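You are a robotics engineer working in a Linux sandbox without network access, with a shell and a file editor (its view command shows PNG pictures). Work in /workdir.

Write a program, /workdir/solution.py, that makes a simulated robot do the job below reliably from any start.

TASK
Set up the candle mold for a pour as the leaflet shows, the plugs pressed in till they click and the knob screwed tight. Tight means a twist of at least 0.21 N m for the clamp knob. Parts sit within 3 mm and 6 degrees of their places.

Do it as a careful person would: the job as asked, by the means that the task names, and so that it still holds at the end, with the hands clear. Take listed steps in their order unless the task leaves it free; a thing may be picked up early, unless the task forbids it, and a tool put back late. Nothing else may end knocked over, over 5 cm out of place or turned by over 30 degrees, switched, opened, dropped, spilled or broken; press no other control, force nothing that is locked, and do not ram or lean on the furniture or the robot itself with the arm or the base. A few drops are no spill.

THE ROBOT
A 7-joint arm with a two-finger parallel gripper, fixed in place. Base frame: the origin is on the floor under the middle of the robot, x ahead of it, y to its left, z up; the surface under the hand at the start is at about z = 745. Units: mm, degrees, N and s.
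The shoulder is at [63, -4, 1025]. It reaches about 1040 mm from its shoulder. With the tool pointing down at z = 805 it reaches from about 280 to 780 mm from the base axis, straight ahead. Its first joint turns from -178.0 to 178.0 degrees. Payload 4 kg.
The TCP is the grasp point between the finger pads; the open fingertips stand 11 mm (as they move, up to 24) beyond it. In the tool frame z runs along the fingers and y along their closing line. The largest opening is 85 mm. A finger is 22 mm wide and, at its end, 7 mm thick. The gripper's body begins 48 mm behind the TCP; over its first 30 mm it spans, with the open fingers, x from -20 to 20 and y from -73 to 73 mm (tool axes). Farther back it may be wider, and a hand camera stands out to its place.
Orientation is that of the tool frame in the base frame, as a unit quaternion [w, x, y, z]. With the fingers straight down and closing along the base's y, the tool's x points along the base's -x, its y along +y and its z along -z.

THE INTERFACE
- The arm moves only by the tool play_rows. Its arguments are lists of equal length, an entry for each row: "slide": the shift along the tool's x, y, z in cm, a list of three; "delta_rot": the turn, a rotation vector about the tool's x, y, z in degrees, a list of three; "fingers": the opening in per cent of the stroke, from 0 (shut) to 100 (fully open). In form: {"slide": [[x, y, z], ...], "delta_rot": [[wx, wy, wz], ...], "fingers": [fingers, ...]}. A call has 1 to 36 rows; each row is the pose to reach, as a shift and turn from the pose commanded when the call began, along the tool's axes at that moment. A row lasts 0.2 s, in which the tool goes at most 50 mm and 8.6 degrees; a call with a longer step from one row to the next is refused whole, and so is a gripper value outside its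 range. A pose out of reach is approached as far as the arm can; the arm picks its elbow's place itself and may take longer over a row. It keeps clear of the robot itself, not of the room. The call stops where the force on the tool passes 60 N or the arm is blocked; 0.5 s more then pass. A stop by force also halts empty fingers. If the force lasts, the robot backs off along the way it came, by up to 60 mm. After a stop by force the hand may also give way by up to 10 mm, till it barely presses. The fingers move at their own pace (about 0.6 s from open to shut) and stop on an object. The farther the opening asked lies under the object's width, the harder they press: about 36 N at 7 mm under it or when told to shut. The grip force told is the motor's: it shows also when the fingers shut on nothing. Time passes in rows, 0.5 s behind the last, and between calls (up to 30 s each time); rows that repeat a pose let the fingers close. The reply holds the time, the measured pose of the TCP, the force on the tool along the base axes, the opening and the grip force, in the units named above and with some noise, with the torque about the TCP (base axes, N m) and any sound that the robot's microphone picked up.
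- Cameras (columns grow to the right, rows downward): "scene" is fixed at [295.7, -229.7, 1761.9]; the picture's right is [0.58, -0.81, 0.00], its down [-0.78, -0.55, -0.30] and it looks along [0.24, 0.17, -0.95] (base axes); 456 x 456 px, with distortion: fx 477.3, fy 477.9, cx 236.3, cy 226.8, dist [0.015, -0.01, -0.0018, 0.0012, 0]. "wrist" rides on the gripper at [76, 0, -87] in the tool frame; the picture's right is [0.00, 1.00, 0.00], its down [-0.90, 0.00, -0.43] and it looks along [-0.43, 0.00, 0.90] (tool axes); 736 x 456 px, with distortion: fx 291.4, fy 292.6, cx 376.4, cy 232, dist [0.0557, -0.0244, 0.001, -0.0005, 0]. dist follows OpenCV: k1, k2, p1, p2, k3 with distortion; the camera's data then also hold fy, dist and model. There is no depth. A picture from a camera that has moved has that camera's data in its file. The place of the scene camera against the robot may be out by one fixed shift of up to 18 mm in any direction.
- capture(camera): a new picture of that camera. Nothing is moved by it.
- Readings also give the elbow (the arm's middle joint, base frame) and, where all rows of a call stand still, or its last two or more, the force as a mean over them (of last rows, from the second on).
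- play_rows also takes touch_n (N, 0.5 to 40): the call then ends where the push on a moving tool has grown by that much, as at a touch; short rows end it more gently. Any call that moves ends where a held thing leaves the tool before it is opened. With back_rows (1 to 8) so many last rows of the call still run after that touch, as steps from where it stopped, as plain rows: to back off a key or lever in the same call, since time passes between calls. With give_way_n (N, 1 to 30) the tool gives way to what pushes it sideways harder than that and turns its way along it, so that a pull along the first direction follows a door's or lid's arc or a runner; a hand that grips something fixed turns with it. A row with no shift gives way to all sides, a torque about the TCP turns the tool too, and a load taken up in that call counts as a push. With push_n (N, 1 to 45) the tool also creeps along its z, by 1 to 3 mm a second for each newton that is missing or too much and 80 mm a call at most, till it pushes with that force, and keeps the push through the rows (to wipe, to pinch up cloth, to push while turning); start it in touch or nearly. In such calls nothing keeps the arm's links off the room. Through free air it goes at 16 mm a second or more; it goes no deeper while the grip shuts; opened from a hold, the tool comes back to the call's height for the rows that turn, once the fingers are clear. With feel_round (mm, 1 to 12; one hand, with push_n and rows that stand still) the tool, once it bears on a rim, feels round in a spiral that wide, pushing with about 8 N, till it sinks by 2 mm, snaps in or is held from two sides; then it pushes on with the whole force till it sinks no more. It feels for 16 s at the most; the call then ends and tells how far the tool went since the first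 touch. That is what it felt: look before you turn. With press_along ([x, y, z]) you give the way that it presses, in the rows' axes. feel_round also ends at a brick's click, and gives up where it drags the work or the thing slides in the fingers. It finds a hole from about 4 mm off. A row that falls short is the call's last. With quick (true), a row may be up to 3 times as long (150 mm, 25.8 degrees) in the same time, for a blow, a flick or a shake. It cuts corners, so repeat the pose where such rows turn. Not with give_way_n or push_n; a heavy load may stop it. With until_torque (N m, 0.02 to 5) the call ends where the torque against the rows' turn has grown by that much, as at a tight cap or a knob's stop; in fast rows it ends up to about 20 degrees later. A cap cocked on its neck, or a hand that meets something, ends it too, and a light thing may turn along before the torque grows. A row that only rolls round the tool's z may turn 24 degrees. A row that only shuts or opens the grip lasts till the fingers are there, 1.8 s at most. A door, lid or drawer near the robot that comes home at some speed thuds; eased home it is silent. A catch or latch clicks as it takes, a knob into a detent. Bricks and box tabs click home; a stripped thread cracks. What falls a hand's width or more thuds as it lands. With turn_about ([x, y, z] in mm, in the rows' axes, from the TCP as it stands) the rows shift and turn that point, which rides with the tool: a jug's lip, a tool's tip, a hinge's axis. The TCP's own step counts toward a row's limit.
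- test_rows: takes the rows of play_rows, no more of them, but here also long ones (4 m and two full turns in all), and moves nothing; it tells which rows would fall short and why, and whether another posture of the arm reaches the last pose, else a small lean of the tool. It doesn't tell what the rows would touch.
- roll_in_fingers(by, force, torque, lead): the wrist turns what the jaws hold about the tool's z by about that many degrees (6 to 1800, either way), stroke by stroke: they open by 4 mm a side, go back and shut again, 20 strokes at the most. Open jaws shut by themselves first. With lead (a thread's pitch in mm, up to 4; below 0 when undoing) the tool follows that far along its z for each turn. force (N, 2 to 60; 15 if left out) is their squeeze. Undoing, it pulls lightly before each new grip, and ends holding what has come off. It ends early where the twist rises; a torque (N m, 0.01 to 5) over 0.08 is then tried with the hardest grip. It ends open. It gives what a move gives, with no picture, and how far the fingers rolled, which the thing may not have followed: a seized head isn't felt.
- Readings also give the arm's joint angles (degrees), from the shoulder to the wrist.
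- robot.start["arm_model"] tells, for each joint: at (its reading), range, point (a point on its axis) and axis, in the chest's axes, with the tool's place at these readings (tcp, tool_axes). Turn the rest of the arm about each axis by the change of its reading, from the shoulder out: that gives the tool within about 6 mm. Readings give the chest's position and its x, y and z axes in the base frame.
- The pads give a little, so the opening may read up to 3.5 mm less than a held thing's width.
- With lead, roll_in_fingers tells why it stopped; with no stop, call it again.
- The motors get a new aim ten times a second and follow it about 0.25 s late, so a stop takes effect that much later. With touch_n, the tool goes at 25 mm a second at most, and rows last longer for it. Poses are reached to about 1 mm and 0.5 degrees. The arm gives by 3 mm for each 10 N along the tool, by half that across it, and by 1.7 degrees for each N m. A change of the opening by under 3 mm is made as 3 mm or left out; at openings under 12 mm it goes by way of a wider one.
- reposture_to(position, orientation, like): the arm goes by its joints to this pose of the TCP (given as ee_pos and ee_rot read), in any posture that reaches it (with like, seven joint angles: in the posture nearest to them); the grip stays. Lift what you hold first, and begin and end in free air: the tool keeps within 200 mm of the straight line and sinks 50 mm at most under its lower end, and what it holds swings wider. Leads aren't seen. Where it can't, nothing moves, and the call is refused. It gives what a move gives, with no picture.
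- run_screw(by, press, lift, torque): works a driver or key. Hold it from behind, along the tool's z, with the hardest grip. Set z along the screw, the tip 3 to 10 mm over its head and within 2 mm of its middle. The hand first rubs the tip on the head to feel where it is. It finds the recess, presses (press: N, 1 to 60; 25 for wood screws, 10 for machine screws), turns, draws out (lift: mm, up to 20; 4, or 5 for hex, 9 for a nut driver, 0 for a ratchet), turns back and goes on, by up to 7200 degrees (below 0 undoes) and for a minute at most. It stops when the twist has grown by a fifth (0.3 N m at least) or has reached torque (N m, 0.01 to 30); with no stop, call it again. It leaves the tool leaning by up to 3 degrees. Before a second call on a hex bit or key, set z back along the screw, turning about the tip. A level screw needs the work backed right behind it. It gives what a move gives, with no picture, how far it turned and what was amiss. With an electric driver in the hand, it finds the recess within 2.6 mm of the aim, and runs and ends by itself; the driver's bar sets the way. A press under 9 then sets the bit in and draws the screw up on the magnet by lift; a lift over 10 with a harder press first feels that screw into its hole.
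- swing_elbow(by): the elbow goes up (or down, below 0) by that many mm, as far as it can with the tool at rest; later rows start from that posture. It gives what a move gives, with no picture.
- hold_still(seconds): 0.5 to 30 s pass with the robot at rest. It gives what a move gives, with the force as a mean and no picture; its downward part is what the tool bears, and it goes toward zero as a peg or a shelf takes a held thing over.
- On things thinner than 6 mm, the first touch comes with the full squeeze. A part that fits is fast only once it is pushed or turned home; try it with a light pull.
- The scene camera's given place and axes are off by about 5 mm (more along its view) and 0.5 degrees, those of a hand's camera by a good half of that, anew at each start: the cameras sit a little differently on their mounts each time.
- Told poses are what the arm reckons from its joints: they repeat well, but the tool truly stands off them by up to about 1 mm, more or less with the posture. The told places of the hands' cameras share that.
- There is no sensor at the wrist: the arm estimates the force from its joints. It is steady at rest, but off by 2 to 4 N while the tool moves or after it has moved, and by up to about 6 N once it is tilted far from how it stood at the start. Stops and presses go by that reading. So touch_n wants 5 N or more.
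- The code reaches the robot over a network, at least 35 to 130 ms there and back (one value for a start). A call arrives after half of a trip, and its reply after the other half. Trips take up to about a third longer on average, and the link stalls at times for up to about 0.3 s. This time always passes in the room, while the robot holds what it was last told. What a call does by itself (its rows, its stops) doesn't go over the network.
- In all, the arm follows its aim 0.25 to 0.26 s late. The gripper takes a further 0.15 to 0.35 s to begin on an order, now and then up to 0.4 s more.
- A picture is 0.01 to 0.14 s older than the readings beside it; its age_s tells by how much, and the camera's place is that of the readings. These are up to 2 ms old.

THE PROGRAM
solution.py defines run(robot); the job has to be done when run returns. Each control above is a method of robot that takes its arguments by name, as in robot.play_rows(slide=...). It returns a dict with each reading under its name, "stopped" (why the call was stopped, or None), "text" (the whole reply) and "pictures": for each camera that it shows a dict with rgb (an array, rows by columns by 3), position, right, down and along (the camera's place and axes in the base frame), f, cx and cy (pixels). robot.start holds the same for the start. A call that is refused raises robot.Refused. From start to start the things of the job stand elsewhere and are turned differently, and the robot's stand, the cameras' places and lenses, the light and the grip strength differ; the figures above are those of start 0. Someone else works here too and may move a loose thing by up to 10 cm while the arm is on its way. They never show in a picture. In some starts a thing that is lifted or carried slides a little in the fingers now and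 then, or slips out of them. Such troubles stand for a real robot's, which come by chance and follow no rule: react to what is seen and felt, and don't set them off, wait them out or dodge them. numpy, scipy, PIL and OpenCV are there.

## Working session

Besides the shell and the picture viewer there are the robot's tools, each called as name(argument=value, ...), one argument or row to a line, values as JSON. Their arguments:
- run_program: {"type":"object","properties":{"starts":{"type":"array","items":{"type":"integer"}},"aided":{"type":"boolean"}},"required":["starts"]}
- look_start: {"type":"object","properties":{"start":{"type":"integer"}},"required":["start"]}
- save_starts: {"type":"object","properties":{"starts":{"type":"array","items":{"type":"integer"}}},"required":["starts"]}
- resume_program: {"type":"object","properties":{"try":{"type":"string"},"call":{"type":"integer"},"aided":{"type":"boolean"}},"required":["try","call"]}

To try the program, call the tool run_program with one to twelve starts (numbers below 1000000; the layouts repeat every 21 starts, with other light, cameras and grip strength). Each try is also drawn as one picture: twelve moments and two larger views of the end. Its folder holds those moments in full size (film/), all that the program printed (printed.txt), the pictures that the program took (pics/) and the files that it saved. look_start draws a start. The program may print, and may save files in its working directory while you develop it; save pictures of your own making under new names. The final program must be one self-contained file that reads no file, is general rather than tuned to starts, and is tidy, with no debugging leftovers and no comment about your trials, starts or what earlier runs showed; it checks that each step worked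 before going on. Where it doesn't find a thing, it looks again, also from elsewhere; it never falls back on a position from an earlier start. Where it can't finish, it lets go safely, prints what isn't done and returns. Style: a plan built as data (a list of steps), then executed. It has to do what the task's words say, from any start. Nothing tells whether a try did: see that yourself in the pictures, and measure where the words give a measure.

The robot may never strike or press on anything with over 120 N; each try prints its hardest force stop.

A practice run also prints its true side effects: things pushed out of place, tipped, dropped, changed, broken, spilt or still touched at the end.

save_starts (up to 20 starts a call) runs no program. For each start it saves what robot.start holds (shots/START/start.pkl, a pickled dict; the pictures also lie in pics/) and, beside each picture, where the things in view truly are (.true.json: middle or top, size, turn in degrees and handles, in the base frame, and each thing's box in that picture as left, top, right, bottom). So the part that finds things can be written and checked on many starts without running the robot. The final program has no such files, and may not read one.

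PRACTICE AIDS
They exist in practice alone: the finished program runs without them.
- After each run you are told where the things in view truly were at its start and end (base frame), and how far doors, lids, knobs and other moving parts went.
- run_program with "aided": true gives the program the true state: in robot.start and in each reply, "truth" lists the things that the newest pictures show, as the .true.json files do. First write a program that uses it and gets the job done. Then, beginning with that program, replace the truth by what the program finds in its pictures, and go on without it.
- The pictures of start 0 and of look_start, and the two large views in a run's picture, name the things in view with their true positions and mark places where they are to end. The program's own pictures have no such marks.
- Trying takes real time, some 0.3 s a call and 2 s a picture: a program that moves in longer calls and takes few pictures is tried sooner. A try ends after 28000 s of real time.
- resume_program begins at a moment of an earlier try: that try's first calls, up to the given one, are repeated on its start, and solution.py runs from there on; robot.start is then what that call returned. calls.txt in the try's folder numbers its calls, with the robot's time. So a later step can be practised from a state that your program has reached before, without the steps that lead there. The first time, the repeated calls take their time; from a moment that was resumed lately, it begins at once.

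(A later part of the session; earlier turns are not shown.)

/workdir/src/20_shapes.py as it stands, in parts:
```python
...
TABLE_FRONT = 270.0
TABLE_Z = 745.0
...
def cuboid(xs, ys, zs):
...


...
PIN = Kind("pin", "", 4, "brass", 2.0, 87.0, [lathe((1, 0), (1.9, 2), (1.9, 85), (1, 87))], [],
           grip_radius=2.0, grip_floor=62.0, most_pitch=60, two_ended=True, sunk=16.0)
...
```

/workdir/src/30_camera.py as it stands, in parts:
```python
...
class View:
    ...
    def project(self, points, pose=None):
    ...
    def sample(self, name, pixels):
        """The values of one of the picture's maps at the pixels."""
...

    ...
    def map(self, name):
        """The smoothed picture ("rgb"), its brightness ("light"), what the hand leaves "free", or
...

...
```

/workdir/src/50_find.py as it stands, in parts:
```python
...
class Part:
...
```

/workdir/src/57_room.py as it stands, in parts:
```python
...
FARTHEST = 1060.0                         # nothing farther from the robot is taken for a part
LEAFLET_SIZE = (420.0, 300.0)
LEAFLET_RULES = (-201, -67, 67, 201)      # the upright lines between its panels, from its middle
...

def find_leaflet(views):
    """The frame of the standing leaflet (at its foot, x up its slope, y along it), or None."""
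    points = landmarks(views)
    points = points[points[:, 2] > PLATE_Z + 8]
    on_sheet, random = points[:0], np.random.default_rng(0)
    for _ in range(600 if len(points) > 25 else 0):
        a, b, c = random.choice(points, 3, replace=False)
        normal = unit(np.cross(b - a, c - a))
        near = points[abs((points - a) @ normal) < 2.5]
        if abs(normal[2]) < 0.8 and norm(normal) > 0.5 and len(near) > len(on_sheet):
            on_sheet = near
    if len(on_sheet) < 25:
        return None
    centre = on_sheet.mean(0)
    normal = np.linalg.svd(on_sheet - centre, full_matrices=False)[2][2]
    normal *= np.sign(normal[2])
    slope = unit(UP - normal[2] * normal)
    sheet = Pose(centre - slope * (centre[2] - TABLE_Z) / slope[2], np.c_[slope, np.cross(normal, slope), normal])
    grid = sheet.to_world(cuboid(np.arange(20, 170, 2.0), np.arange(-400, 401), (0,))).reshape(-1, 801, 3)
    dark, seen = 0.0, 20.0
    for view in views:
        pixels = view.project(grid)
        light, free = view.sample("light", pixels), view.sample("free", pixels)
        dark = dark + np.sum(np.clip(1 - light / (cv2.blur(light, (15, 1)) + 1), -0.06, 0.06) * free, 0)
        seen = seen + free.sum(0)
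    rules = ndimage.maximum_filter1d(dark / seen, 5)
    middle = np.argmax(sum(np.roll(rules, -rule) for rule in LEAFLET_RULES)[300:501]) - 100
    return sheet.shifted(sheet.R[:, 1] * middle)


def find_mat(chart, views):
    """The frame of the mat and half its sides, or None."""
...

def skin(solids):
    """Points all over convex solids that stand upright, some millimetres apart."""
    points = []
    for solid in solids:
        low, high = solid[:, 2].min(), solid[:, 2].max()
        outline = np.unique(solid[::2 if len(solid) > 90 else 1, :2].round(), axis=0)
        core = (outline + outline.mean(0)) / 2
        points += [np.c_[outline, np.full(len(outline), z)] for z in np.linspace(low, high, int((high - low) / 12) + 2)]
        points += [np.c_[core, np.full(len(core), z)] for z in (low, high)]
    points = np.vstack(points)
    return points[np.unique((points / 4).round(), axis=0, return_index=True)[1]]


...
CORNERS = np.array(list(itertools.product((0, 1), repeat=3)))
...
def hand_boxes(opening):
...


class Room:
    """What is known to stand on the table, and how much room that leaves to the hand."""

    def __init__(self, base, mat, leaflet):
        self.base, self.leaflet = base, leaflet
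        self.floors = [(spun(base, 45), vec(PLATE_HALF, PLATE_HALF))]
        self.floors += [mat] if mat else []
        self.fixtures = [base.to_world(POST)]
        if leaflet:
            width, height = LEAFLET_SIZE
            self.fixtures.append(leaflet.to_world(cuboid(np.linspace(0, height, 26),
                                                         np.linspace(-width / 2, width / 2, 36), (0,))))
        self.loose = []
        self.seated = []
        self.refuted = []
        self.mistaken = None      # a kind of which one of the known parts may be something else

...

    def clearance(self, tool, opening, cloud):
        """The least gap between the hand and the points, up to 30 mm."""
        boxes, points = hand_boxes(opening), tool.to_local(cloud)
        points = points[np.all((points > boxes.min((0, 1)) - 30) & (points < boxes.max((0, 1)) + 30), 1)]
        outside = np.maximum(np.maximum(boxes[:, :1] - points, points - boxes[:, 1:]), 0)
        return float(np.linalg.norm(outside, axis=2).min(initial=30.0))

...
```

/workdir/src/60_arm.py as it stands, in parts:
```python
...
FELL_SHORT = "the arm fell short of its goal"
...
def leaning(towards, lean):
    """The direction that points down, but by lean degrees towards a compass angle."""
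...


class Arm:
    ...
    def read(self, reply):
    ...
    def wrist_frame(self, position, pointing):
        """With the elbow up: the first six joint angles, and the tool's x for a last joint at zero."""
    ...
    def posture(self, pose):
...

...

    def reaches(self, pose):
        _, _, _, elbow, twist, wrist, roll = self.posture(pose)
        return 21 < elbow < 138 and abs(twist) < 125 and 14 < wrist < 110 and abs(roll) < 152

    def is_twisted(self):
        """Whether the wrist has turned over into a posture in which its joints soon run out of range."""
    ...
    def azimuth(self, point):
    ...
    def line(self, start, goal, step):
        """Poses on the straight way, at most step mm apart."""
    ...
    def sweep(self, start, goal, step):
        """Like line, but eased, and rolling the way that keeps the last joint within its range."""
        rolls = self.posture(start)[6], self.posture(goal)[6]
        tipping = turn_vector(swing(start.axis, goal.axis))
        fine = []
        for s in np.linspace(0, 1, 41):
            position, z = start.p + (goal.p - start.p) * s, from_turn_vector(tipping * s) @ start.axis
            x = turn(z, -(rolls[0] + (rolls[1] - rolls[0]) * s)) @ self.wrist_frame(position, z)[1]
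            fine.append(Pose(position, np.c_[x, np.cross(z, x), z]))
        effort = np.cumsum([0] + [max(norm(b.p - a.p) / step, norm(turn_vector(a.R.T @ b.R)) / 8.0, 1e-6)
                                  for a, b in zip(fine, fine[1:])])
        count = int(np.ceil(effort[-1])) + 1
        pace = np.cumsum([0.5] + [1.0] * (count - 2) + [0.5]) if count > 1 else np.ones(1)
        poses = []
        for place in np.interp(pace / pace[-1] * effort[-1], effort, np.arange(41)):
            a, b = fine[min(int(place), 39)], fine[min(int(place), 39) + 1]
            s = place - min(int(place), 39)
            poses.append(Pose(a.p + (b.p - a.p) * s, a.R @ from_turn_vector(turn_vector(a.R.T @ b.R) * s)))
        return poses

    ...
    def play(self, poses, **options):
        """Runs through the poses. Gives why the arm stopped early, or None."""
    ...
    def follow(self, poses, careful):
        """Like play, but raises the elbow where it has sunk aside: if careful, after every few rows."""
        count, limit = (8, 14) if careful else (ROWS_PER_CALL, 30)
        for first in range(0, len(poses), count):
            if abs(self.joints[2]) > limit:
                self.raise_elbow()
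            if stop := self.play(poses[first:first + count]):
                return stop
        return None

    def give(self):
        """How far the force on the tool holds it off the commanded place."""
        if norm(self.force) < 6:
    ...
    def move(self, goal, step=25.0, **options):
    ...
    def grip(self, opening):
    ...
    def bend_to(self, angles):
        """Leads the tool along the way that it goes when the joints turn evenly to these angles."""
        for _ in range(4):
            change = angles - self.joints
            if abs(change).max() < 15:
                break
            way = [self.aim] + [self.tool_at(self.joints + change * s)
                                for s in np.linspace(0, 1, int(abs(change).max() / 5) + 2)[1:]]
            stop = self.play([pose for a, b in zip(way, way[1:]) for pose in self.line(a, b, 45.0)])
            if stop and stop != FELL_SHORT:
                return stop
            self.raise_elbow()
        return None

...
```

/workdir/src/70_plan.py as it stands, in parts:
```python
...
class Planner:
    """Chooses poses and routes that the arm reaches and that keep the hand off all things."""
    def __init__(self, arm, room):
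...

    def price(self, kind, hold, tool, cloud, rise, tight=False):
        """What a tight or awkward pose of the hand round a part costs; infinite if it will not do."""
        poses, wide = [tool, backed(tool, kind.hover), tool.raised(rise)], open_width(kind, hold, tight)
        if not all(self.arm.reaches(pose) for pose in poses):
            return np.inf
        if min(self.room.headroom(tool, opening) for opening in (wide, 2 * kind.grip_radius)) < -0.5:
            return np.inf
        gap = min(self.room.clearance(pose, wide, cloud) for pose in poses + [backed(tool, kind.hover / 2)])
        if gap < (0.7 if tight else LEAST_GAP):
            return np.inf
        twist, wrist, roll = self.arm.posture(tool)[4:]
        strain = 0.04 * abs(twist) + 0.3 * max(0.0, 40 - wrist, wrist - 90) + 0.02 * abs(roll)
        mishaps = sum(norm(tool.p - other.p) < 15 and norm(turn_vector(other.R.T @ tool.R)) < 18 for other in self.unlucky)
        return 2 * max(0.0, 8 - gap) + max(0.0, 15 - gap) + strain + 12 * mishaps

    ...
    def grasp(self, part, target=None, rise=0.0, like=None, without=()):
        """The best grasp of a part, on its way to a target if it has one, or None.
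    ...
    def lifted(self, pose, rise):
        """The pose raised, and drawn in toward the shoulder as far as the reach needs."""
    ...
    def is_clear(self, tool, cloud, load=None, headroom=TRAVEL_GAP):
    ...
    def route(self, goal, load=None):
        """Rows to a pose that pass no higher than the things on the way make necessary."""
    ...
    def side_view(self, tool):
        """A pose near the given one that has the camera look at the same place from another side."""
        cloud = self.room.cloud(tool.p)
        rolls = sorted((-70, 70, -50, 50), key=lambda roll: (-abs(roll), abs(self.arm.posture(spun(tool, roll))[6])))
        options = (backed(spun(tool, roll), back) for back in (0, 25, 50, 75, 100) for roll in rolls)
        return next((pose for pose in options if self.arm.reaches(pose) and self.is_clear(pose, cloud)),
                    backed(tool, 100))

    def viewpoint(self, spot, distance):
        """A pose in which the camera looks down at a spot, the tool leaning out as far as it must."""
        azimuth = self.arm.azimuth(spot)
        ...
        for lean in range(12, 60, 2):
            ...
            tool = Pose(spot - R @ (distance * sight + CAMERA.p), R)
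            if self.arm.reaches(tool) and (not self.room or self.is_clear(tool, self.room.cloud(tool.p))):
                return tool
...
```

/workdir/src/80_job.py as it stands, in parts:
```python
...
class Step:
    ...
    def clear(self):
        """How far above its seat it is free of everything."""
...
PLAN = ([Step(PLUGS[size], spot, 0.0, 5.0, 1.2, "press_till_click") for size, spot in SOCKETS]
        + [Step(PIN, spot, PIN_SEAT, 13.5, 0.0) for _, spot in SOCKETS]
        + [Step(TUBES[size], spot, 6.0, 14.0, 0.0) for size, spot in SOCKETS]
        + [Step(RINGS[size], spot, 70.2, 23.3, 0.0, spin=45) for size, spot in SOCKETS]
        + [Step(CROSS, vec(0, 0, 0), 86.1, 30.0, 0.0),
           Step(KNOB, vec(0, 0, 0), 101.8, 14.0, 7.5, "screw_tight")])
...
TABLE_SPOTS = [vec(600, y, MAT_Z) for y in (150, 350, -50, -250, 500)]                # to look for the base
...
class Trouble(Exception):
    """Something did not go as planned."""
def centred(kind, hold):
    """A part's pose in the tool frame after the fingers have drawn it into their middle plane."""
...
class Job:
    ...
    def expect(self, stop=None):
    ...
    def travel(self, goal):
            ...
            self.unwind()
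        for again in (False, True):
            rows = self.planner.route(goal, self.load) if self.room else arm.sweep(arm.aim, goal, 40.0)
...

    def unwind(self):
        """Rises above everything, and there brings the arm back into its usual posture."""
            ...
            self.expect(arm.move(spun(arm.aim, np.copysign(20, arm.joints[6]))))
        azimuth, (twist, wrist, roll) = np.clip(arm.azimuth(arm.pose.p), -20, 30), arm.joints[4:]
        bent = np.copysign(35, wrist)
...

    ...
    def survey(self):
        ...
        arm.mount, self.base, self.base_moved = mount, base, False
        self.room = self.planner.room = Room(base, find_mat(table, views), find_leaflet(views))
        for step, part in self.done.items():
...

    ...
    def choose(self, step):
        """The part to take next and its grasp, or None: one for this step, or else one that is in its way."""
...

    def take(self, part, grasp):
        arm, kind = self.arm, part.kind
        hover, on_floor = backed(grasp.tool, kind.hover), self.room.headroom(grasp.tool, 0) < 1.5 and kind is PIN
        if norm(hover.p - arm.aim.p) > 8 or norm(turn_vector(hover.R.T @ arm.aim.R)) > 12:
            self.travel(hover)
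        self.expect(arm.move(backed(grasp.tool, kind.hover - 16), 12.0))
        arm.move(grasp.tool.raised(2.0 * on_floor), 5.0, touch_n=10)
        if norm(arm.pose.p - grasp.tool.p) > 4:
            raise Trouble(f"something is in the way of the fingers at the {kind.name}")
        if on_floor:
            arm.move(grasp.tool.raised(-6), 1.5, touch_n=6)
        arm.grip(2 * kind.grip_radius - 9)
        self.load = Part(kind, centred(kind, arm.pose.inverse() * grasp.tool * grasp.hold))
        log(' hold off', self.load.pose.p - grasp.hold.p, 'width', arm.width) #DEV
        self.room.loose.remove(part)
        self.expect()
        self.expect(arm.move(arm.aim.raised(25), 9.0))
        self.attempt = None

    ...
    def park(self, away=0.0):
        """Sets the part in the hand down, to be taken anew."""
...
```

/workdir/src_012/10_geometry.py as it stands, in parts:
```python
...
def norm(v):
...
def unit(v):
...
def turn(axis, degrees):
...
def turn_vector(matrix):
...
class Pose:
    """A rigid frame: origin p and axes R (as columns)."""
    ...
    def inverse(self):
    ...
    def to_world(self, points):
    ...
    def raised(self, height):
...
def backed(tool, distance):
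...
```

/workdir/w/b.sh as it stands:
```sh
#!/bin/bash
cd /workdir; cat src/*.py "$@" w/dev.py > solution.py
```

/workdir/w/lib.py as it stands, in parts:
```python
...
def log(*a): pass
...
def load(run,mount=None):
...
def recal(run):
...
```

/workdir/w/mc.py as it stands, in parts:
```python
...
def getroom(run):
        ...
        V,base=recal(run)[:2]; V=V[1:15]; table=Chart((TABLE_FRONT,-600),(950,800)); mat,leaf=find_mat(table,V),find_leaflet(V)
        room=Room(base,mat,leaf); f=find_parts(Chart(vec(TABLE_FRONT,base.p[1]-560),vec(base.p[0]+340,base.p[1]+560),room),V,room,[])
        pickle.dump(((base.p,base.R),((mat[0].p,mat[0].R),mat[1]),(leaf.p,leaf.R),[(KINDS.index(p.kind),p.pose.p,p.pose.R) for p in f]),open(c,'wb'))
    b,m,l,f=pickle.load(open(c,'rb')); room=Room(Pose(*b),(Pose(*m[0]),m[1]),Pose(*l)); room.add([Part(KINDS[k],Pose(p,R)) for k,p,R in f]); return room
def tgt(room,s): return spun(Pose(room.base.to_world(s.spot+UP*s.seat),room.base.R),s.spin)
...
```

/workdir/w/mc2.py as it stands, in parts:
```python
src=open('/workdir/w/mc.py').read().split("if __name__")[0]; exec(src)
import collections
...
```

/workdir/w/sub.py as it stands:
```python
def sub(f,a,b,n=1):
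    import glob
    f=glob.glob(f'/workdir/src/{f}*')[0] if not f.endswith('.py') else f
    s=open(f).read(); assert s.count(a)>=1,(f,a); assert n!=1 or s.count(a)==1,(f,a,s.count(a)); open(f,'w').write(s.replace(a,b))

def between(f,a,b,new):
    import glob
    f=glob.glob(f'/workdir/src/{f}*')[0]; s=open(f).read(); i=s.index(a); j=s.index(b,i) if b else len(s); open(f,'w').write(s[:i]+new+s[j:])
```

View /workdir/w/m.png

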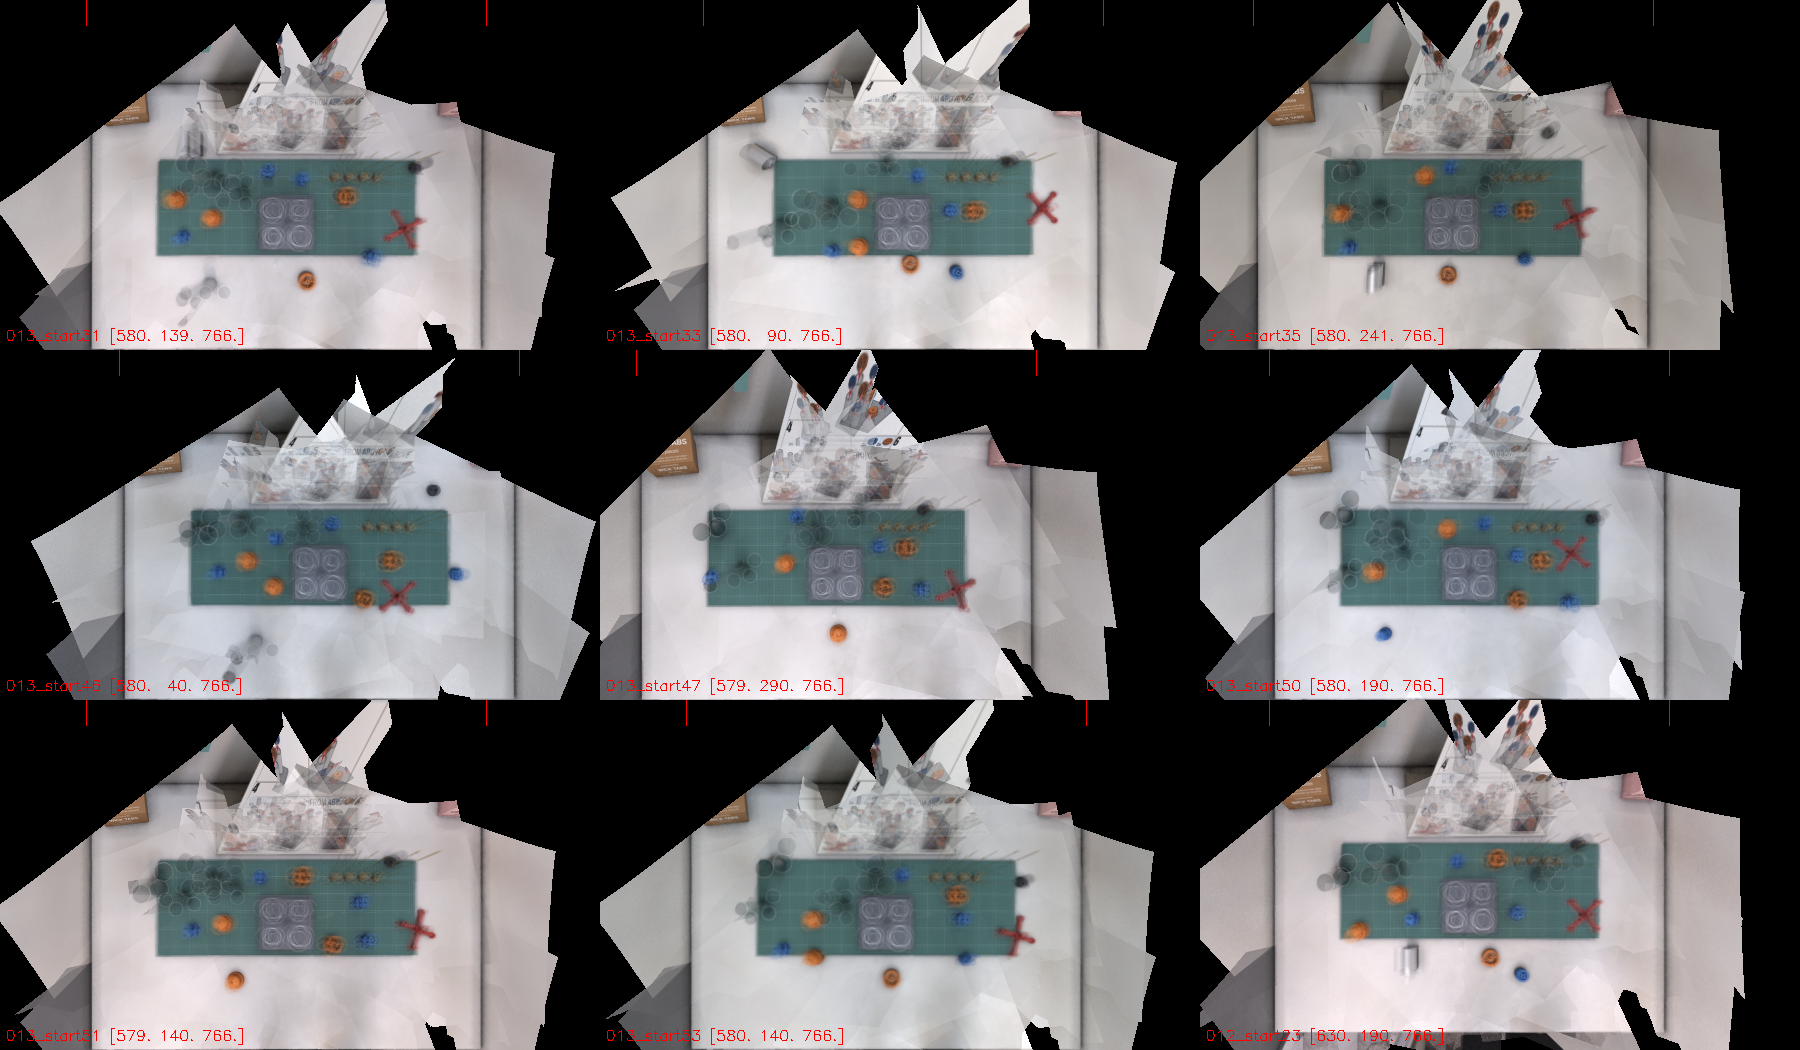

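```bash
cd /workdir && cat > /tmp/e4.py <<'EOF'
exec(open('/workdir/w/sub.py').read())
sub('57','''def skin(solids):''','''def find_walls(views, base):
    """The y of the walls on the right and on the left, from the dark lines where the table meets them."""
    aside = np.arange(-800, 801, 2.0)
    grid = cuboid(np.arange(TABLE_FRONT + 50, base.p[0] + 200, 4.0), base.p[1] + aside, (TABLE_Z,)).reshape(-1, len(aside), 3)
    dark = dark_lines(views, grid, 0.2)
    return [base.p[1] + aside[np.argmax(dark * (side * aside > 430))] for side in (-1, 1)]


def skin(solids):''')
sub('57','''def find_leaflet(views):''','''def dark_lines(views, grid, contrast):
    """For each column of a grid of points, how much darker the views show it than its neighbours."""
    dark, seen = 0.0, 20.0
    for view in views:
        pixels = view.project(grid)
        light, free = view.sample("light", pixels), view.sample("free", pixels)
        dark = dark + np.sum(np.clip(1 - light / (cv2.blur(light, (15, 1)) + 1), -contrast, contrast) * free, 0)
        seen = seen + free.sum(0)
    return dark / seen


def find_leaflet(views):''')
sub('57','''    dark, seen = 0.0, 20.0
    for view in views:
        pixels = view.project(grid)
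        light, free = view.sample("light", pixels), view.sample("free", pixels)
        dark = dark + np.sum(np.clip(1 - light / (cv2.blur(light, (15, 1)) + 1), -0.06, 0.06) * free, 0)
        seen = seen + free.sum(0)
    rules = ndimage.maximum_filter1d(dark / seen, 5)
''','''    rules = ndimage.maximum_filter1d(dark_lines(views, grid, 0.06), 5)
''')
sub('57','''    def __init__(self, base, mat, leaflet):
        self.base, self.leaflet = base, leaflet
''','''    def __init__(self, base, mat, leaflet, walls):
        self.base, self.leaflet, self.walls = base, leaflet, walls
''')
sub('57','''    def clearance(self, tool''','''    def is_off_walls(self, tool):
        """Whether hand and wrist stay so far from the walls that the forearm does too."""
        aside = tool.to_world(hand_boxes(50.0)[:, CORNERS, (0, 1, 2)])[..., 1]
        return self.walls[0] + WALL_GAP < aside.min() and aside.max() < self.walls[1] - WALL_GAP

    def clearance(self, tool''')
sub('57','''LEAFLET_SIZE =''','''WALL_GAP = 35.0
LEAFLET_SIZE =''')
sub('80','find_mat(table, views), find_leaflet(views))','find_mat(table, views), find_leaflet(views), find_walls(views, base))\n        log(\'walls\', self.room.walls - base.p[1]) #DEV')
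sub('70','''    def price(self,''','''    def reaches(self, pose):
        return self.arm.reaches(pose) and (not self.room or self.room.is_off_walls(pose))

    def price(self,''')
sub('70','if not all(self.arm.reaches(pose) for pose in poses):','if not all(map(self.reaches, poses)):')
sub('70','''        return next((pose for pose in options if self.arm.reaches(pose) and self.is_clear(pose, cloud)),
                    backed(tool, 100))''','''        return next((pose for pose in options if self.reaches(pose) and self.is_clear(pose, cloud)
                     and all(map(self.room.is_off_walls, self.arm.line(pose, tool, 60.0)))), self.lifted(tool, 80))''')
sub('70','if self.arm.reaches(tool) and (not self.room','if self.reaches(tool) and (not self.room')
# paths keep the wrist bent
sub('60','''        """Like line, but eased, and rolling the way that keeps the last joint within its range."""
        rolls = self.posture(start)[6], self.posture(goal)[6]
''','''        """Like line, but eased, keeping the wrist bent and the last joint within its range."""
        bends, rolls = np.transpose([self.posture(start)[5:], self.posture(goal)[5:]])
''')
sub('60','''            x = turn(z, -(rolls[0]''','''            least = min(45.0, bends[0] + 60 * s, bends[1] + 60 * (1 - s)) - 1
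            for _ in range(60):
                angles, x = self.wrist_frame(position, z)
                if angles[5] < least:
                    z = unit(z + 0.02 * leaning(angles[0], -40))
                else:
                    break
            x = turn(z, -(rolls[0]''')
sub('60','''            if stop := self.play(poses[first:first + count]):
                return stop
''','''            if stop := self.play(poses[first:first + count]):
                if "blocked" in stop:
                    here = np.argmin([norm(backed(pose, self.hand).p - backed(self.pose, self.hand).p) for pose in poses])
                    self.move(poses[max(here - 2, 0)], 15.0)
                return stop
''')
sub('60','''        """Like play, but raises the elbow where it has sunk aside: if careful, after every few rows."""''','''        """Like play, but backs off if blocked, and raises a sunken elbow: if careful, after every few rows."""''')
sub('60','if abs(change).max() < 15:','if abs(change[3:]).max() < 18:')
between('80','        for again in (False, True):','    def unwind','''        for attempt in range(3):
            rows = self.planner.route(goal, self.load) if self.room else arm.sweep(arm.aim, goal, 40.0)
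            stop = arm.follow(rows, careful=attempt > 0 or any(map(arm.is_awkward, rows)))
            self.expect(stop)
            if not stop:
                return
            if attempt or arm.is_twisted():
                self.unwind()
        raise Trouble(FELL_SHORT)

''')
sub('80','''        azimuth, (twist, wrist, roll) = np.clip(arm.azimuth(arm.pose.p), -20, 30), arm.joints[4:]''','''        azimuth, (twist, wrist, roll) = arm.azimuth(self.base.p if self.base else TABLE_SPOTS[0]), arm.joints[4:]''')
between('80','    def take(self','        self.room.loose.remove(part)\n        self.expect()','''    def take(self, part, grasp):
        """Takes and lifts a part. At a lying pin the fingertips first feel for the floor."""
        arm, kind, tool = self.arm, part.kind, grasp.tool
        hover, thin = backed(tool, kind.hover), kind is PIN and part.pose.tilt > 60
        if norm(hover.p - arm.aim.p) > 8 or norm(turn_vector(hover.R.T @ arm.aim.R)) > 12:
            self.travel(hover)
        self.expect(arm.move(backed(tool, kind.hover - 16), 12.0))
        arm.move(tool.raised(2.0 * thin), 5.0, touch_n=10)
        if norm(arm.pose.p - tool.p) > 4 + 2 * thin:
            raise Trouble(f"something is in the way of the fingers at the {kind.name}")
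        if thin and arm.move(tool.raised(-6), 1.5, touch_n=6):
            arm.move(arm.aim.raised(-2), 1.0)
            tool = tool.raised(arm.pose.p[2] - tool.p[2] + 0.5)
        arm.grip(2 * kind.grip_radius - 9)
        self.load = Part(kind, centred(kind, arm.pose.inverse() * tool * grasp.hold))
        log(' hold off', self.load.pose.p - grasp.hold.p, 'width', arm.width) #DEV
''')
sub('/workdir/w/mc.py',"room=Room(base,mat,leaf);","room=Room(base,mat,leaf,None);")
sub('/workdir/w/mc.py',"Pose(*l));","Pose(*l),[b[0][1]-585,b[0][1]+585]);")
EOF
python /tmp/e4.py && cat > w/c3.py <<'EOF'
exec(open('/workdir/w/lib.py').read())
for run in sys.argv[1:]:
    V,base=recal(run)[:2]; V=V[:15]; print(run,find_walls(V,base)-base.p[1],flush=True)
EOF
python w/c3.py 013_start31 013_start33 013_start35 013_start46 013_start47 013_start50 012_start23 012_start24 012_start27 012_start28 012_start37 010_start1 010_start16 010_start18; for r in 016_start50 016_start51; do echo $r; grep -E "^STAGE|^take (wide|slim|knob)|^park|^ ways|TROUBLE|UNSEATED|^ still" runs/$r/log.txt | awk '/STAGE/{on=7} on>0{print; on--}' | grep -v pin | cut -c1-120 | head -42; done
```

```text
013_start31 [-588.  586.]
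013_start33 [-588.  586.]
013_start35 [-588.  586.]
013_start46 [-586.  586.]
013_start47 [-586.  584.]
013_start50 [-586.  586.]
012_start23 [-586.  586.]
012_start24 [-586.  588.]
012_start27 [-586.  586.]
012_start28 [-586.  588.]
012_start37 [-586.  586.]
010_start1 [-584.  588.]
010_start16 [-586.  588.]
010_start18 [-586.  586.]
016_start50
STAGE ('lay', 45, 112)
take wide plug [584.85 463.28 765.3 ] pitch 45  cost 72.1
 ways [(0, 0.9, 0.0), (180, 0.32, 0.0)]
park wide plug [520.38 441.16 778.87]
take wide plug [520.36 439.56 764.36] pitch 122  cost 143.0
 ways [(179, 0.81, 0.0), (0, 0.3, 0.0)]
park wide plug [527.69 441.97 790.12]
STAGE ('lay', 45, 90)
STAGE ('lay', 45, 90)
STAGE ('lay', 90, 90)
STAGE ('lay', 45, 90)
take wide tube [699.84 395.02 788.88] pitch -10  cost 11.0
STAGE ('lay', 45, 112)
take wide ring [614.72 -14.77 762.23] pitch 45  cost 65.4
 ways [(0, 0.84, 0.0), (179, 0.41, 0.0)]
take wide ring [614.63 -14.46 762.68] pitch 45  cost 65.5
 ways [(0, 0.85, 0.0), (179, 0.41, 0.0)]
park wide ring [559.61 -32.19 782.08]
 still step 11 (slim tube) [ 0.18  0.18 -0.31] 0.0 0.72
STAGE ('lay', 45, 90)
take slim ring [497.78 -98.56 762.11] pitch 45  cost 63.5
 ways [(0, 0.8, 0.1), (174, 0.3, 0.1)]
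park slim ring [ 534.59 -114.96  782.19]
take slim ring [628.78  56.51 762.12] pitch 0  cost 9.0
 ways [(0, 0.91, 0.0), (173, 0.6, 0.02)]
take slim ring [ 518.63 -130.7   773.64] pitch -45  cost 63.6
STAGE ('lay', 45, 112)
take knob [ 736.93 -163.76  763.37] pitch 45  cost 65.2
TROUBLE stopped in row 14: the arm was blocked; the commanded pose is now the measured one
TROUBLE stopped in row 3: the arm was blocked; the commanded pose is now the measured one
take knob [ 736.85 -163.74  763.45] pitch 0  cost 1.9
 ways [(0, 0.64, 0.0), (179, 0.49, 0.07)]
016_start51
STAGE ('lay', 45, 112)
take wide plug [409.55 289.92 755.73] pitch 45  cost 63.6
 ways [(0, 0.74, 0.0), (180, 0.31, 0.0)]
park wide plug [408.88 318.37 772.2 ]
take wide plug [413.5  315.34 756.3 ] pitch -135  cost 142.8
 ways [(180, 0.82, 0.0), (0, 0.19, 0.0)]
park wide plug [410.29 335.92 775.16]
STAGE ('lay', 45, 90)
TROUBLE stopped in row 23: the arm was blocked (forearm on something outside); the commanded pose is now the measured on
TROUBLE stopped in row 2: the arm was blocked (hand on something outside); the commanded pose is now the measured one
TROUBLE stopped in row 3: the arm was blocked; the commanded pose is now the measured one
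STAGE ('lay', 45, 90)
STAGE ('lay', 90, 90)
STAGE ('lay', 45, 90)
TROUBLE stopped in row 3: the arm was blocked; the commanded pose is now the measured one
TROUBLE stopped in row 7: the arm was blocked; the commanded pose is now the measured one
TROUBLE stopped in row 8: the arm was blocked; the commanded pose is now the measured one
STAGE ('lay', 45, 112)
take wide ring [518.6    7.87 761.78] pitch 45  cost 63.6
 ways [(0, 0.85, 0.0), (180, 0.48, 0.0)]
park wide ring [565.16 -21.   781.28]
 still step 9 (wide tube) [-0.   -0.09 -0.17] 0.0 0.78
take wide ring [566.79 -22.1  757.68] pitch 0  cost 7.2
 ways [(0, 0.66, 0.2), (179, 0.86, 0.0)]
STAGE ('lay', 45, 90)
take slim ring [640.18 -70.91 762.22] pitch 45  cost 64.5
 ways [(0, 0.87, 0.0), (178, 0.34, 0.0)]
park slim ring [619.58 -61.97 782.94]
 still step 12 (slim tube) [ 0.49 -0.36 -0.28] 0.0 0.85
 still step 13 (wide ring) [-0.16  0.56 -0.28] 0.0 0.9
 still step 14 (wide ring) [ 0.14  0.15 -0.32] 0.0 0.89
STAGE ('lay', 45, 112)
take knob [ 760.13 -161.94  763.63] pitch 45  cost 65.2
TROUBLE the arm fell short of its goal
take knob [ 760.13 -161.94  763.63] pitch -5  cost 38.1
 ways [(0, 0.6, 0.1), (179, 0.45, 0.1), (0, 0.59, 0.1)]
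park knob [618.53 -79.89 783.55]
take knob [617.7  -81.6  764.35] pitch 0  cost 2.2
```

```bash
cd /workdir && cat > w/stage1.py <<'EOF'


# ================= practice staging: the robot gently lays parts down, then goes on as usual
_STAGE = {4: [('lay', 45, 90)], 5: [('lay', 45, 90)], 6: [('lay', 45, 90), ('lay', 90, 90)], 7: [('lay', 45, 90)],
          9: [('lay', 45, 90), ('lay', 90, 90)], 17: [('lay', 45, 112)]}
_now = {'s': None, 'L': None, 'n': {}}
_grasps, _tilts, _approach, _place = Planner.grasps, parking_tilts, Job.approach, Job.place
def _g(self, part):
    s = _now['s']
    for g in _grasps(self, part):
        if not s or not _now['on'] or abs(g.pitch) == s[1]: yield g
def parking_tilts(kind, hold):
    return [_now['s'][2], _now['s'][2] - 5, _now['s'][2] - 10] if _now['s'] else _tilts(kind, hold)
def _a(self, step):
    i = PLAN.index(step); L = _now['L'] = _STAGE.get(i); _now['n'][i] = _now['n'].get(i, 0) + 1
    _now['s'] = L[0] if L and _now['n'][i] < 5 else None; _now['on'] = True
    if _now['s'] and not self.choose(step): _now['s'] = None; L.clear()
    if _now['s']: log('STAGE', _now['s'])
    try: return _approach(self, step)
    except Exception: _now['s'] = None; raise
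    finally: _now['on'] = False
def _p(self, step):
    if not _now['s']: return _place(self, step)
    _now['L'].pop(0)
    try: self.park()
    finally: _now['s'] = None
_take = Job.take
def _t(self, part, grasp):
    try: _take(self, part, grasp)
    except Exception: _now['s'] = None; raise
Planner.grasps, Job.approach, Job.place, Job.take = _g, _a, _p, _t
EOF
w/b.sh w/stage1.py && python -c "import solution" && rm -f log.txt views.pkl
```

```text
(no output)
```

run_program(
  starts=[13,15,17,19],
)

```text
start 13: the program ran to its end; ended at 1403 s after 698 calls; force stops 0; side effects: none; picture: runs/017_start13/film.png
truly, at the start (base frame, mm): wick pin middle [710.0, 106.0, 797.0], turned -90.0 degrees; wide mold tube middle [719.0, 463.0, 789.0], turned 45.0 degrees; wide centering ring middle [417.0, 126.0, 753.0], turned -5.0 degrees; wick pin middle [710.0, 66.0, 797.0], turned -90.0 degrees; slim mold tube middle [711.0, 214.0, 789.0], turned 64.0 degrees; slim centering ring middle [699.0, 314.0, 762.0], turned 59.0 degrees; wick pin middle [710.0, 26.0, 797.0], turned -90.0 degrees; slim mold tube middle [356.0, 388.0, 780.0], turned 22.0 degrees; slim centering ring middle [558.0, 21.0, 762.0], turned 154.0 degrees; wide mold tube middle [764.0, 538.0, 789.0], turned -102.0 degrees; wide centering ring middle [653.0, 113.0, 762.0], turned -127.0 degrees; clamp cross middle [602.0, -122.0, 762.0], turned 115.0 degrees; wide mold plug middle [426.0, 471.0, 755.0], turned 112.0 degrees; slim mold plug middle [556.0, 495.0, 764.0], turned 6.0 degrees; slim mold plug middle [743.0, 152.0, 764.0], turned -69.0 degrees; wide mold plug middle [614.0, 397.0, 764.0], turned 8.0 degrees
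truly, at the end (base frame, mm): wick pin middle [542.0, 279.0, 816.0], turned -95.0 degrees; wide mold tube middle [619.0, 278.0, 807.0], turned -90.0 degrees; wide centering ring middle [542.0, 202.0, 844.0], turned 0.0 degrees; wick pin middle [620.0, 279.0, 816.0], turned -68.0 degrees; slim mold tube middle [619.0, 202.0, 807.0], turned 16.0 degrees; slim centering ring middle [542.0, 278.0, 844.0], turned 0.0 degrees; wick pin middle [619.0, 202.0, 816.0], turned 101.0 degrees; slim mold tube middle [542.0, 279.0, 807.0], turned -23.0 degrees; slim centering ring middle [619.0, 202.0, 844.0], turned 179.0 degrees; wick pin middle [542.0, 202.0, 816.0], turned 13.0 degrees; wide mold tube middle [542.0, 203.0, 807.0], turned -132.0 degrees; wide centering ring middle [619.0, 279.0, 844.0], turned -88.0 degrees; clamp cross middle [580.0, 240.0, 860.0], turned -180.0 degrees; wide mold plug middle [619.0, 279.0, 776.0], turned 158.0 degrees; slim mold plug middle [542.0, 279.0, 776.0], turned -30.0 degrees; slim mold plug middle [619.0, 202.0, 776.0], turned 44.0 degrees
step 2 (wide plug): the mold base is not where it was
step 6 (pin): the pin is not in the fingers
step 15 (slim ring): the slim ring is not in the fingers
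The mold is set up.

start 15: the program ran to its end; ended at 1259 s after 635 calls; force stops 0; side effects: none; picture: runs/017_start15/film.png
truly, at the start (base frame, mm): wick pin middle [710.0, -94.0, 797.0], turned -90.0 degrees; wide mold tube middle [687.0, 256.0, 789.0], turned -59.0 degrees; wide centering ring middle [525.0, -97.0, 762.0], turned 125.0 degrees; wick pin middle [710.0, -134.0, 797.0], turned -90.0 degrees; slim mold tube middle [705.0, 150.0, 789.0], turned 123.0 degrees; slim centering ring middle [712.0, 81.0, 762.0], turned 143.0 degrees; wick pin middle [710.0, -174.0, 797.0], turned -90.0 degrees; slim mold tube middle [414.0, 4.0, 780.0], turned -64.0 degrees; slim centering ring middle [379.0, -111.0, 753.0], turned 152.0 degrees; wick pin middle [710.0, -214.0, 797.0], turned -90.0 degrees; wide mold tube middle [697.0, 395.0, 789.0], turned 147.0 degrees; wide centering ring middle [711.0, -26.0, 762.0], turned 160.0 degrees; clamp cross middle [492.0, -294.0, 762.0], turned 78.0 degrees; wide mold plug middle [501.0, 344.0, 764.0], turned -150.0 degrees; slim mold plug middle [595.0, 412.0, 764.0], turned 152.0 degrees; slim mold plug middle [646.0, 163.0, 764.0], turned 90.0 degrees
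truly, at the end (base frame, mm): wick pin middle [619.0, 1.0, 816.0], turned 106.0 degrees; wide mold tube middle [618.0, 78.0, 807.0], turned -12.0 degrees; wide centering ring middle [542.0, 2.0, 844.0], turned -179.0 degrees; wick pin middle [619.0, 79.0, 816.0], turned -69.0 degrees; slim mold tube middle [542.0, 78.0, 807.0], turned 115.0 degrees; slim centering ring middle [541.0, 79.0, 844.0], turned 180.0 degrees; wick pin middle [542.0, 79.0, 816.0], turned -34.0 degrees; slim mold tube middle [619.0, 1.0, 807.0], turned -87.0 degrees; slim centering ring middle [618.0, 1.0, 844.0], turned 89.0 degrees; wick pin middle [542.0, 2.0, 816.0], turned -135.0 degrees; wide mold tube middle [542.0, 2.0, 807.0], turned -170.0 degrees; wide centering ring middle [619.0, 79.0, 844.0], turned -172.0 degrees; clamp cross middle [580.0, 40.0, 860.0], turned 180.0 degrees; wide mold plug middle [619.0, 79.0, 776.0], turned 164.0 degrees; slim mold plug middle [542.0, 79.0, 776.0], turned 16.0 degrees; slim mold plug middle [619.0, 2.0, 776.0], turned 160.0 degrees
step 5 (pin): the pin is not in the fingers
step 7 (pin): the pin is not in the fingers
The mold is set up.

start 17: the program ran to its end; ended at 1598 s after 791 calls; force stops 0; side effects: none; picture: runs/017_start17/film.png
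truly, at the start (base frame, mm): wick pin middle [710.0, -94.0, 797.0], turned -90.0 degrees; wide mold tube middle [734.0, 102.0, 789.0], turned -31.0 degrees; wide centering ring middle [540.0, -95.0, 762.0], turned -90.0 degrees; wick pin middle [710.0, -134.0, 797.0], turned -90.0 degrees; slim mold tube middle [732.0, 170.0, 789.0], turned 0.0 degrees; slim centering ring middle [691.0, -21.0, 762.0], turned 82.0 degrees; wick pin middle [710.0, -174.0, 797.0], turned -90.0 degrees; slim mold tube middle [538.0, 328.0, 789.0], turned 114.0 degrees; slim centering ring middle [559.0, -397.0, 753.0], turned -140.0 degrees; wick pin middle [710.0, -214.0, 797.0], turned -90.0 degrees; wide mold tube middle [753.0, 342.0, 789.0], turned -178.0 degrees; wide centering ring middle [635.0, -155.0, 762.0], turned -180.0 degrees; clamp cross middle [492.0, -247.0, 762.0], turned -93.0 degrees; wide mold plug middle [630.0, 417.0, 764.0], turned -21.0 degrees; slim mold plug middle [422.0, 231.0, 755.0], turned 4.0 degrees; slim mold plug middle [656.0, -78.0, 764.0], turned 77.0 degrees
truly, at the end (base frame, mm): wick pin middle [619.0, 78.0, 816.0], turned -66.0 degrees; wide mold tube middle [618.0, 79.0, 807.0], turned -10.0 degrees; wide centering ring middle [541.0, 2.0, 844.0], turned -10.0 degrees; wick pin middle [541.0, 2.0, 816.0], turned -63.0 degrees; slim mold tube middle [618.0, 2.0, 807.0], turned -44.0 degrees; slim centering ring middle [619.0, 2.0, 844.0], turned 90.0 degrees; wick pin middle [619.0, 2.0, 816.0], turned -89.0 degrees; slim mold tube middle [542.0, 78.0, 807.0], turned 82.0 degrees; slim centering ring middle [541.0, 78.0, 844.0], turned -90.0 degrees; wick pin middle [542.0, 79.0, 816.0], turned -178.0 degrees; wide mold tube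 middle [541.0, 2.0, 807.0], turned -159.0 degrees; wide centering ring middle [618.0, 79.0, 844.0], turned -180.0 degrees; clamp cross middle [580.0, 40.0, 860.0], turned 0.0 degrees; wide mold plug middle [542.0, 2.0, 776.0], turned 47.0 degrees; slim mold plug middle [542.0, 79.0, 776.0], turned 51.0 degrees; slim mold plug middle [619.0, 2.0, 776.0], turned 77.0 degrees
step 5 (pin): the pin is not in the fingers
step 8 (pin): the pin is not in the fingers
step 10 (wide tube): no wide tube was found that the hand can take
step 18 (knob): there is no room to set the knob down
The mold is set up.

start 19: the program ran to its end; ended at 2720 s after 1355 calls; force stops 0; side effects: none; picture: runs/017_start19/film.png
truly, at the start (base frame, mm): wick pin middle [710.0, 6.0, 797.0], turned -90.0 degrees; wide mold tube middle [662.0, 324.0, 789.0], turned 53.0 degrees; wide centering ring middle [396.0, 103.0, 753.0], turned 67.0 degrees; wick pin middle [710.0, -34.0, 797.0], turned -90.0 degrees; slim mold tube middle [626.0, 259.0, 789.0], turned 174.0 degrees; slim centering ring middle [565.0, -38.0, 762.0], turned -138.0 degrees; wick pin middle [710.0, -74.0, 797.0], turned -90.0 degrees; slim mold tube middle [620.0, 496.0, 789.0], turned -60.0 degrees; slim centering ring middle [470.0, -67.0, 757.0], turned -166.0 degrees; wick pin middle [710.0, -114.0, 797.0], turned -90.0 degrees; wide mold tube middle [732.0, 487.0, 789.0], turned 11.0 degrees; wide centering ring middle [712.0, 65.0, 762.0], turned -39.0 degrees; clamp cross middle [600.0, -187.0, 762.0], turned 7.0 degrees; wide mold plug middle [420.0, 201.0, 755.0], turned -116.0 degrees; slim mold plug middle [598.0, 416.0, 764.0], turned 18.0 degrees; slim mold plug middle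 [716.0, 165.0, 764.0], turned 159.0 degrees
truly, at the end (base frame, mm): wick pin middle [619.0, 178.0, 816.0], turned -167.0 degrees; wide mold tube middle [619.0, 178.0, 807.0], turned 88.0 degrees; wide centering ring middle [542.0, 102.0, 844.0], turned 89.0 degrees; wick pin middle [542.0, 101.0, 816.0], turned -55.0 degrees; slim mold tube middle [542.0, 178.0, 807.0], turned 134.0 degrees; slim centering ring middle [542.0, 179.0, 844.0], turned 180.0 degrees; wick pin middle [619.0, 102.0, 816.0], turned -93.0 degrees; slim mold tube middle [619.0, 101.0, 807.0], turned -117.0 degrees; slim centering ring middle [618.0, 101.0, 844.0], turned -179.0 degrees; wick pin middle [542.0, 179.0, 816.0], turned -34.0 degrees; wide mold tube middle [542.0, 101.0, 807.0], turned 3.0 degrees; wide centering ring middle [618.0, 178.0, 844.0], turned 89.0 degrees; clamp cross middle [580.0, 140.0, 860.0], turned 90.0 degrees; wide mold plug middle [619.0, 179.0, 776.0], turned -45.0 degrees; slim mold plug middle [542.0, 179.0, 776.0], turned 65.0 degrees; slim mold plug middle [619.0, 102.0, 776.0], turned -135.0 degrees
step 5 (pin): the pin is not in the fingers
step 5 (pin): the pin is not in the fingers
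step 6 (pin): the pin is not in the fingers
step 8 (pin): no pin was found that the hand can take
step 8 (pin): no pin was found that the hand can take
step 5 (pin): no pin was found that the hand can take
step 5 (pin): no pin was found that the hand can take
step 5 (pin): no pin was found that the hand can take
step 5 (pin): no pin was found that the hand can take
step 5 (pin): no pin was found that the hand can take
step 5 (pin): no pin was found that the hand can take
step 18 (knob): there is no room to set the knob down
The mold is set up.
```

```bash
cd /workdir; grep -c -E "leant|blocked" runs/017_*/log.txt; for r in 13 15 17 19; do echo == $r; grep -E "^STAGE|^take pin|^park|TROUBLE|UNSEATED|UNWIND|GONE|^ sits pin|pin slid|felt to" runs/017_start$r/log.txt | sed -E 's/ +/ /g; s/\.[0-9]+//g; s/TROUBLE the pin is not in the fingers/LOST/; s/take pin //; s/park pin.*/park/; s/ sits pin/sits/; s/ cost.*//; s/STAGE.*/STAGE/' | cut -c1-60 | tr '\n' '|' | cut -c1-2300; echo; done
```

```text
runs/017_start13/log.txt:0
runs/017_start15/log.txt:0
runs/017_start17/log.txt:0
runs/017_start19/log.txt:0
== 13
TROUBLE the mold base is not where it was|park wide plug [440 -0 775]|STAGE|[710 106 796] pitch 45|park|[710 66 797] pitch 0|sits 1 [-0 0 0. ] 0 0|STAGE|[710 -13 795] pitch 45|LOST|STAGE|[710 26 796] pitch 45|park|[711 -12 796] pitch 0|sits 1 [1 0 0. ] 0 0|STAGE|[560 400 755] pitch 45|park|STAGE|[540 420 755] pitch -90|park|[560 400 755] pitch 45|sits 1 [2. 0 0. ] 0 0|sits 2 [ 2 2 -0] 3 0|STAGE|[419 260 747] pitch 45|park|[420 260 746] pitch -52|sits 1 [2 0 0. ] 0 0|sits 2 [ 2 0 -0] 1 0|STAGE|park wide tube [547 412 786]|park wide tube [527 413 794]|STAGE|park wide tube [539 400 789]|park wide tube [540 399 792]|park wide tube [541 397 796]|park wide tube [513 427 804]|TROUBLE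 the slim ring is not in the fingers|STAGE|park knob [614 59 776]|park knob [614 58 778]|park knob [624 52 783]|

== 15
STAGE|[ 709 -213 796] pitch 45|LOST|STAGE|[709 -93 797] pitch 45|park|[ 709 -133 796] pitch 0|sits 1 [-0 0 0. ] 0 0|STAGE|[ 710 -173 796] pitch 45|park|[ 711 -212 796] pitch 0|sits 1 [-0 0 0. ] 0 0|STAGE|[558 199 756] pitch 45|park|STAGE|[ 619 -140 756] pitch -90|park|[539 240 756] pitch 45|LOST|[586 176 757] pitch 45|sits 1 [0 0 0. ] 0 0|STAGE|[ 619 -139 755] pitch 45|park|[ 599 -179 756] pitch -52|sits 1 [-0 0 0. ] 0 0|STAGE|park wide tube [607 332 786]|STAGE|park wide tube [619 320 790]|park wide tube [604 312 807]|STAGE|park knob [ 618 -271 776]|park knob [ 598 -272 778]|park knob [ 603 -252 783]|

== 17
STAGE|[ 710 -213 797] pitch 45|park|LOST|[710 -93 797] pitch 0|sits 1 [-0 -1 0. ] 0 0|STAGE|[ 710 -173 797 ] pitch 45|park|[ 710 -133 798] pitch 0|sits 1 [-0 -0 0. ] 0 0|STAGE|[ 642 -289 756] pitch 45|park|STAGE|[559 201 755] pitch -90|park|[ 639 -279 756] pitch 45|sits 1 [0 0 0. ] 0 0|STAGE|[579 200 755] pitch -45|LOST|[622 248 756] pitch 75|park|[619 239 755] pitch 52|sits 1 [2 0 0. ] 0 0|STAGE|park wide tube [634 261 786]|STAGE|TROUBLE no wide tube was found that the hand can take|STAGE|park wide tube [639 280 789]|park wide tube [635 267 807]|GONE wide tube [698 95 775] [0]| felt to [ 3 4 16]| felt to [ 1 4 16]|STAGE|TROUBLE there is no room to set the knob down|park knob [ 614 -189 783]|UNWIND|

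== 19
STAGE|[709 5 797] pitch 45|LOST|STAGE|[ 709 -114 797] pitch 45|park|LOST|[709 -74 797] pitch 0|sits 1 [1 0 0. ] 0 0|STAGE|[709 -34 796 ] pitch 45|park|[707 2 797] pitch 0|LOST|[419 240 747] pitch -45|sits 1 [ 1 -0 0. ] 0 0|[629 36 756] pitch -75|[629 36 756] pitch -75|[ 440 -265 747] pitch 45|sits 1 [1 0 0. ] 0 0|TROUBLE no pin was found that the hand can take|[547 159 815] pitch 0|[542 90 816] pitch -5|[629 36 756] pitch -75|GONE pin [ 712 -117 749] [0]|[606 223 777] pitch -90|[518 92 817] pitch 5|TROUBLE no pin was found that the hand can take|[618 179 814] pitch 0|sits 1 [0 1 0. ] 0 0|UNSEATED pin [54 0. 0. ]|[628 36 756] pitch -75|[525 232 765] pitch -45|[621 51 797] pitch -10|[529 217 773 ] pitch 37|TROUBLE no pin was found that the hand can take|[630 87 818. ] pitch 0|[657 28 797] pitch 0|[620 102 818] pitch -10|[521 227 756 ] pitch -45|[546 77 817] pitch 0|TROUBLE no pin was found that the hand can take|[665 -3 798] pitch 0|[516 241 766] pitch -45|[552 45 798] pitch 0|[541 105 817] pitch -10|[636 87 816] pitch 0|TROUBLE no pin was found that the hand can take|[622 114 817] pitch 5|[644 35 796] pitch 0|[528 123 816] pitch 0|[544 184 817] pitch 0|[705 29 798] pitch 0|TROUBLE no pin was found that the hand can take|[614 129 816] pitch 0|[528 170 817] pitch 5|[550 58 817] pitch 0|[542 120 815] pitch 0|[641 80 815] pitch 0|TROUBLE no pin was found that the hand can take|[629 36 756] pitch -75|GONE pin [713 -60 752] [0]|[618 116 818] pitch 10|[629 36 756] pitch -75|[520 246 756] pitch -45|[549 56 797] pitch 0|TROUBLE no pin was found that the hand can take|[641 32 756] pitch -75|park|[418 239 747] pitch -52| pin slid 8|sits 1 [-0 0 0. ] 0 0|STAGE|park wide tube [566 391 786]|STAGE|park wide tube [579 378 790]|STAGE|GONE pin [713 -20 752] [0]|TROUBLE there is no room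 to set the knob down|park knob [ 659 -191 783]|UNWIND|
```

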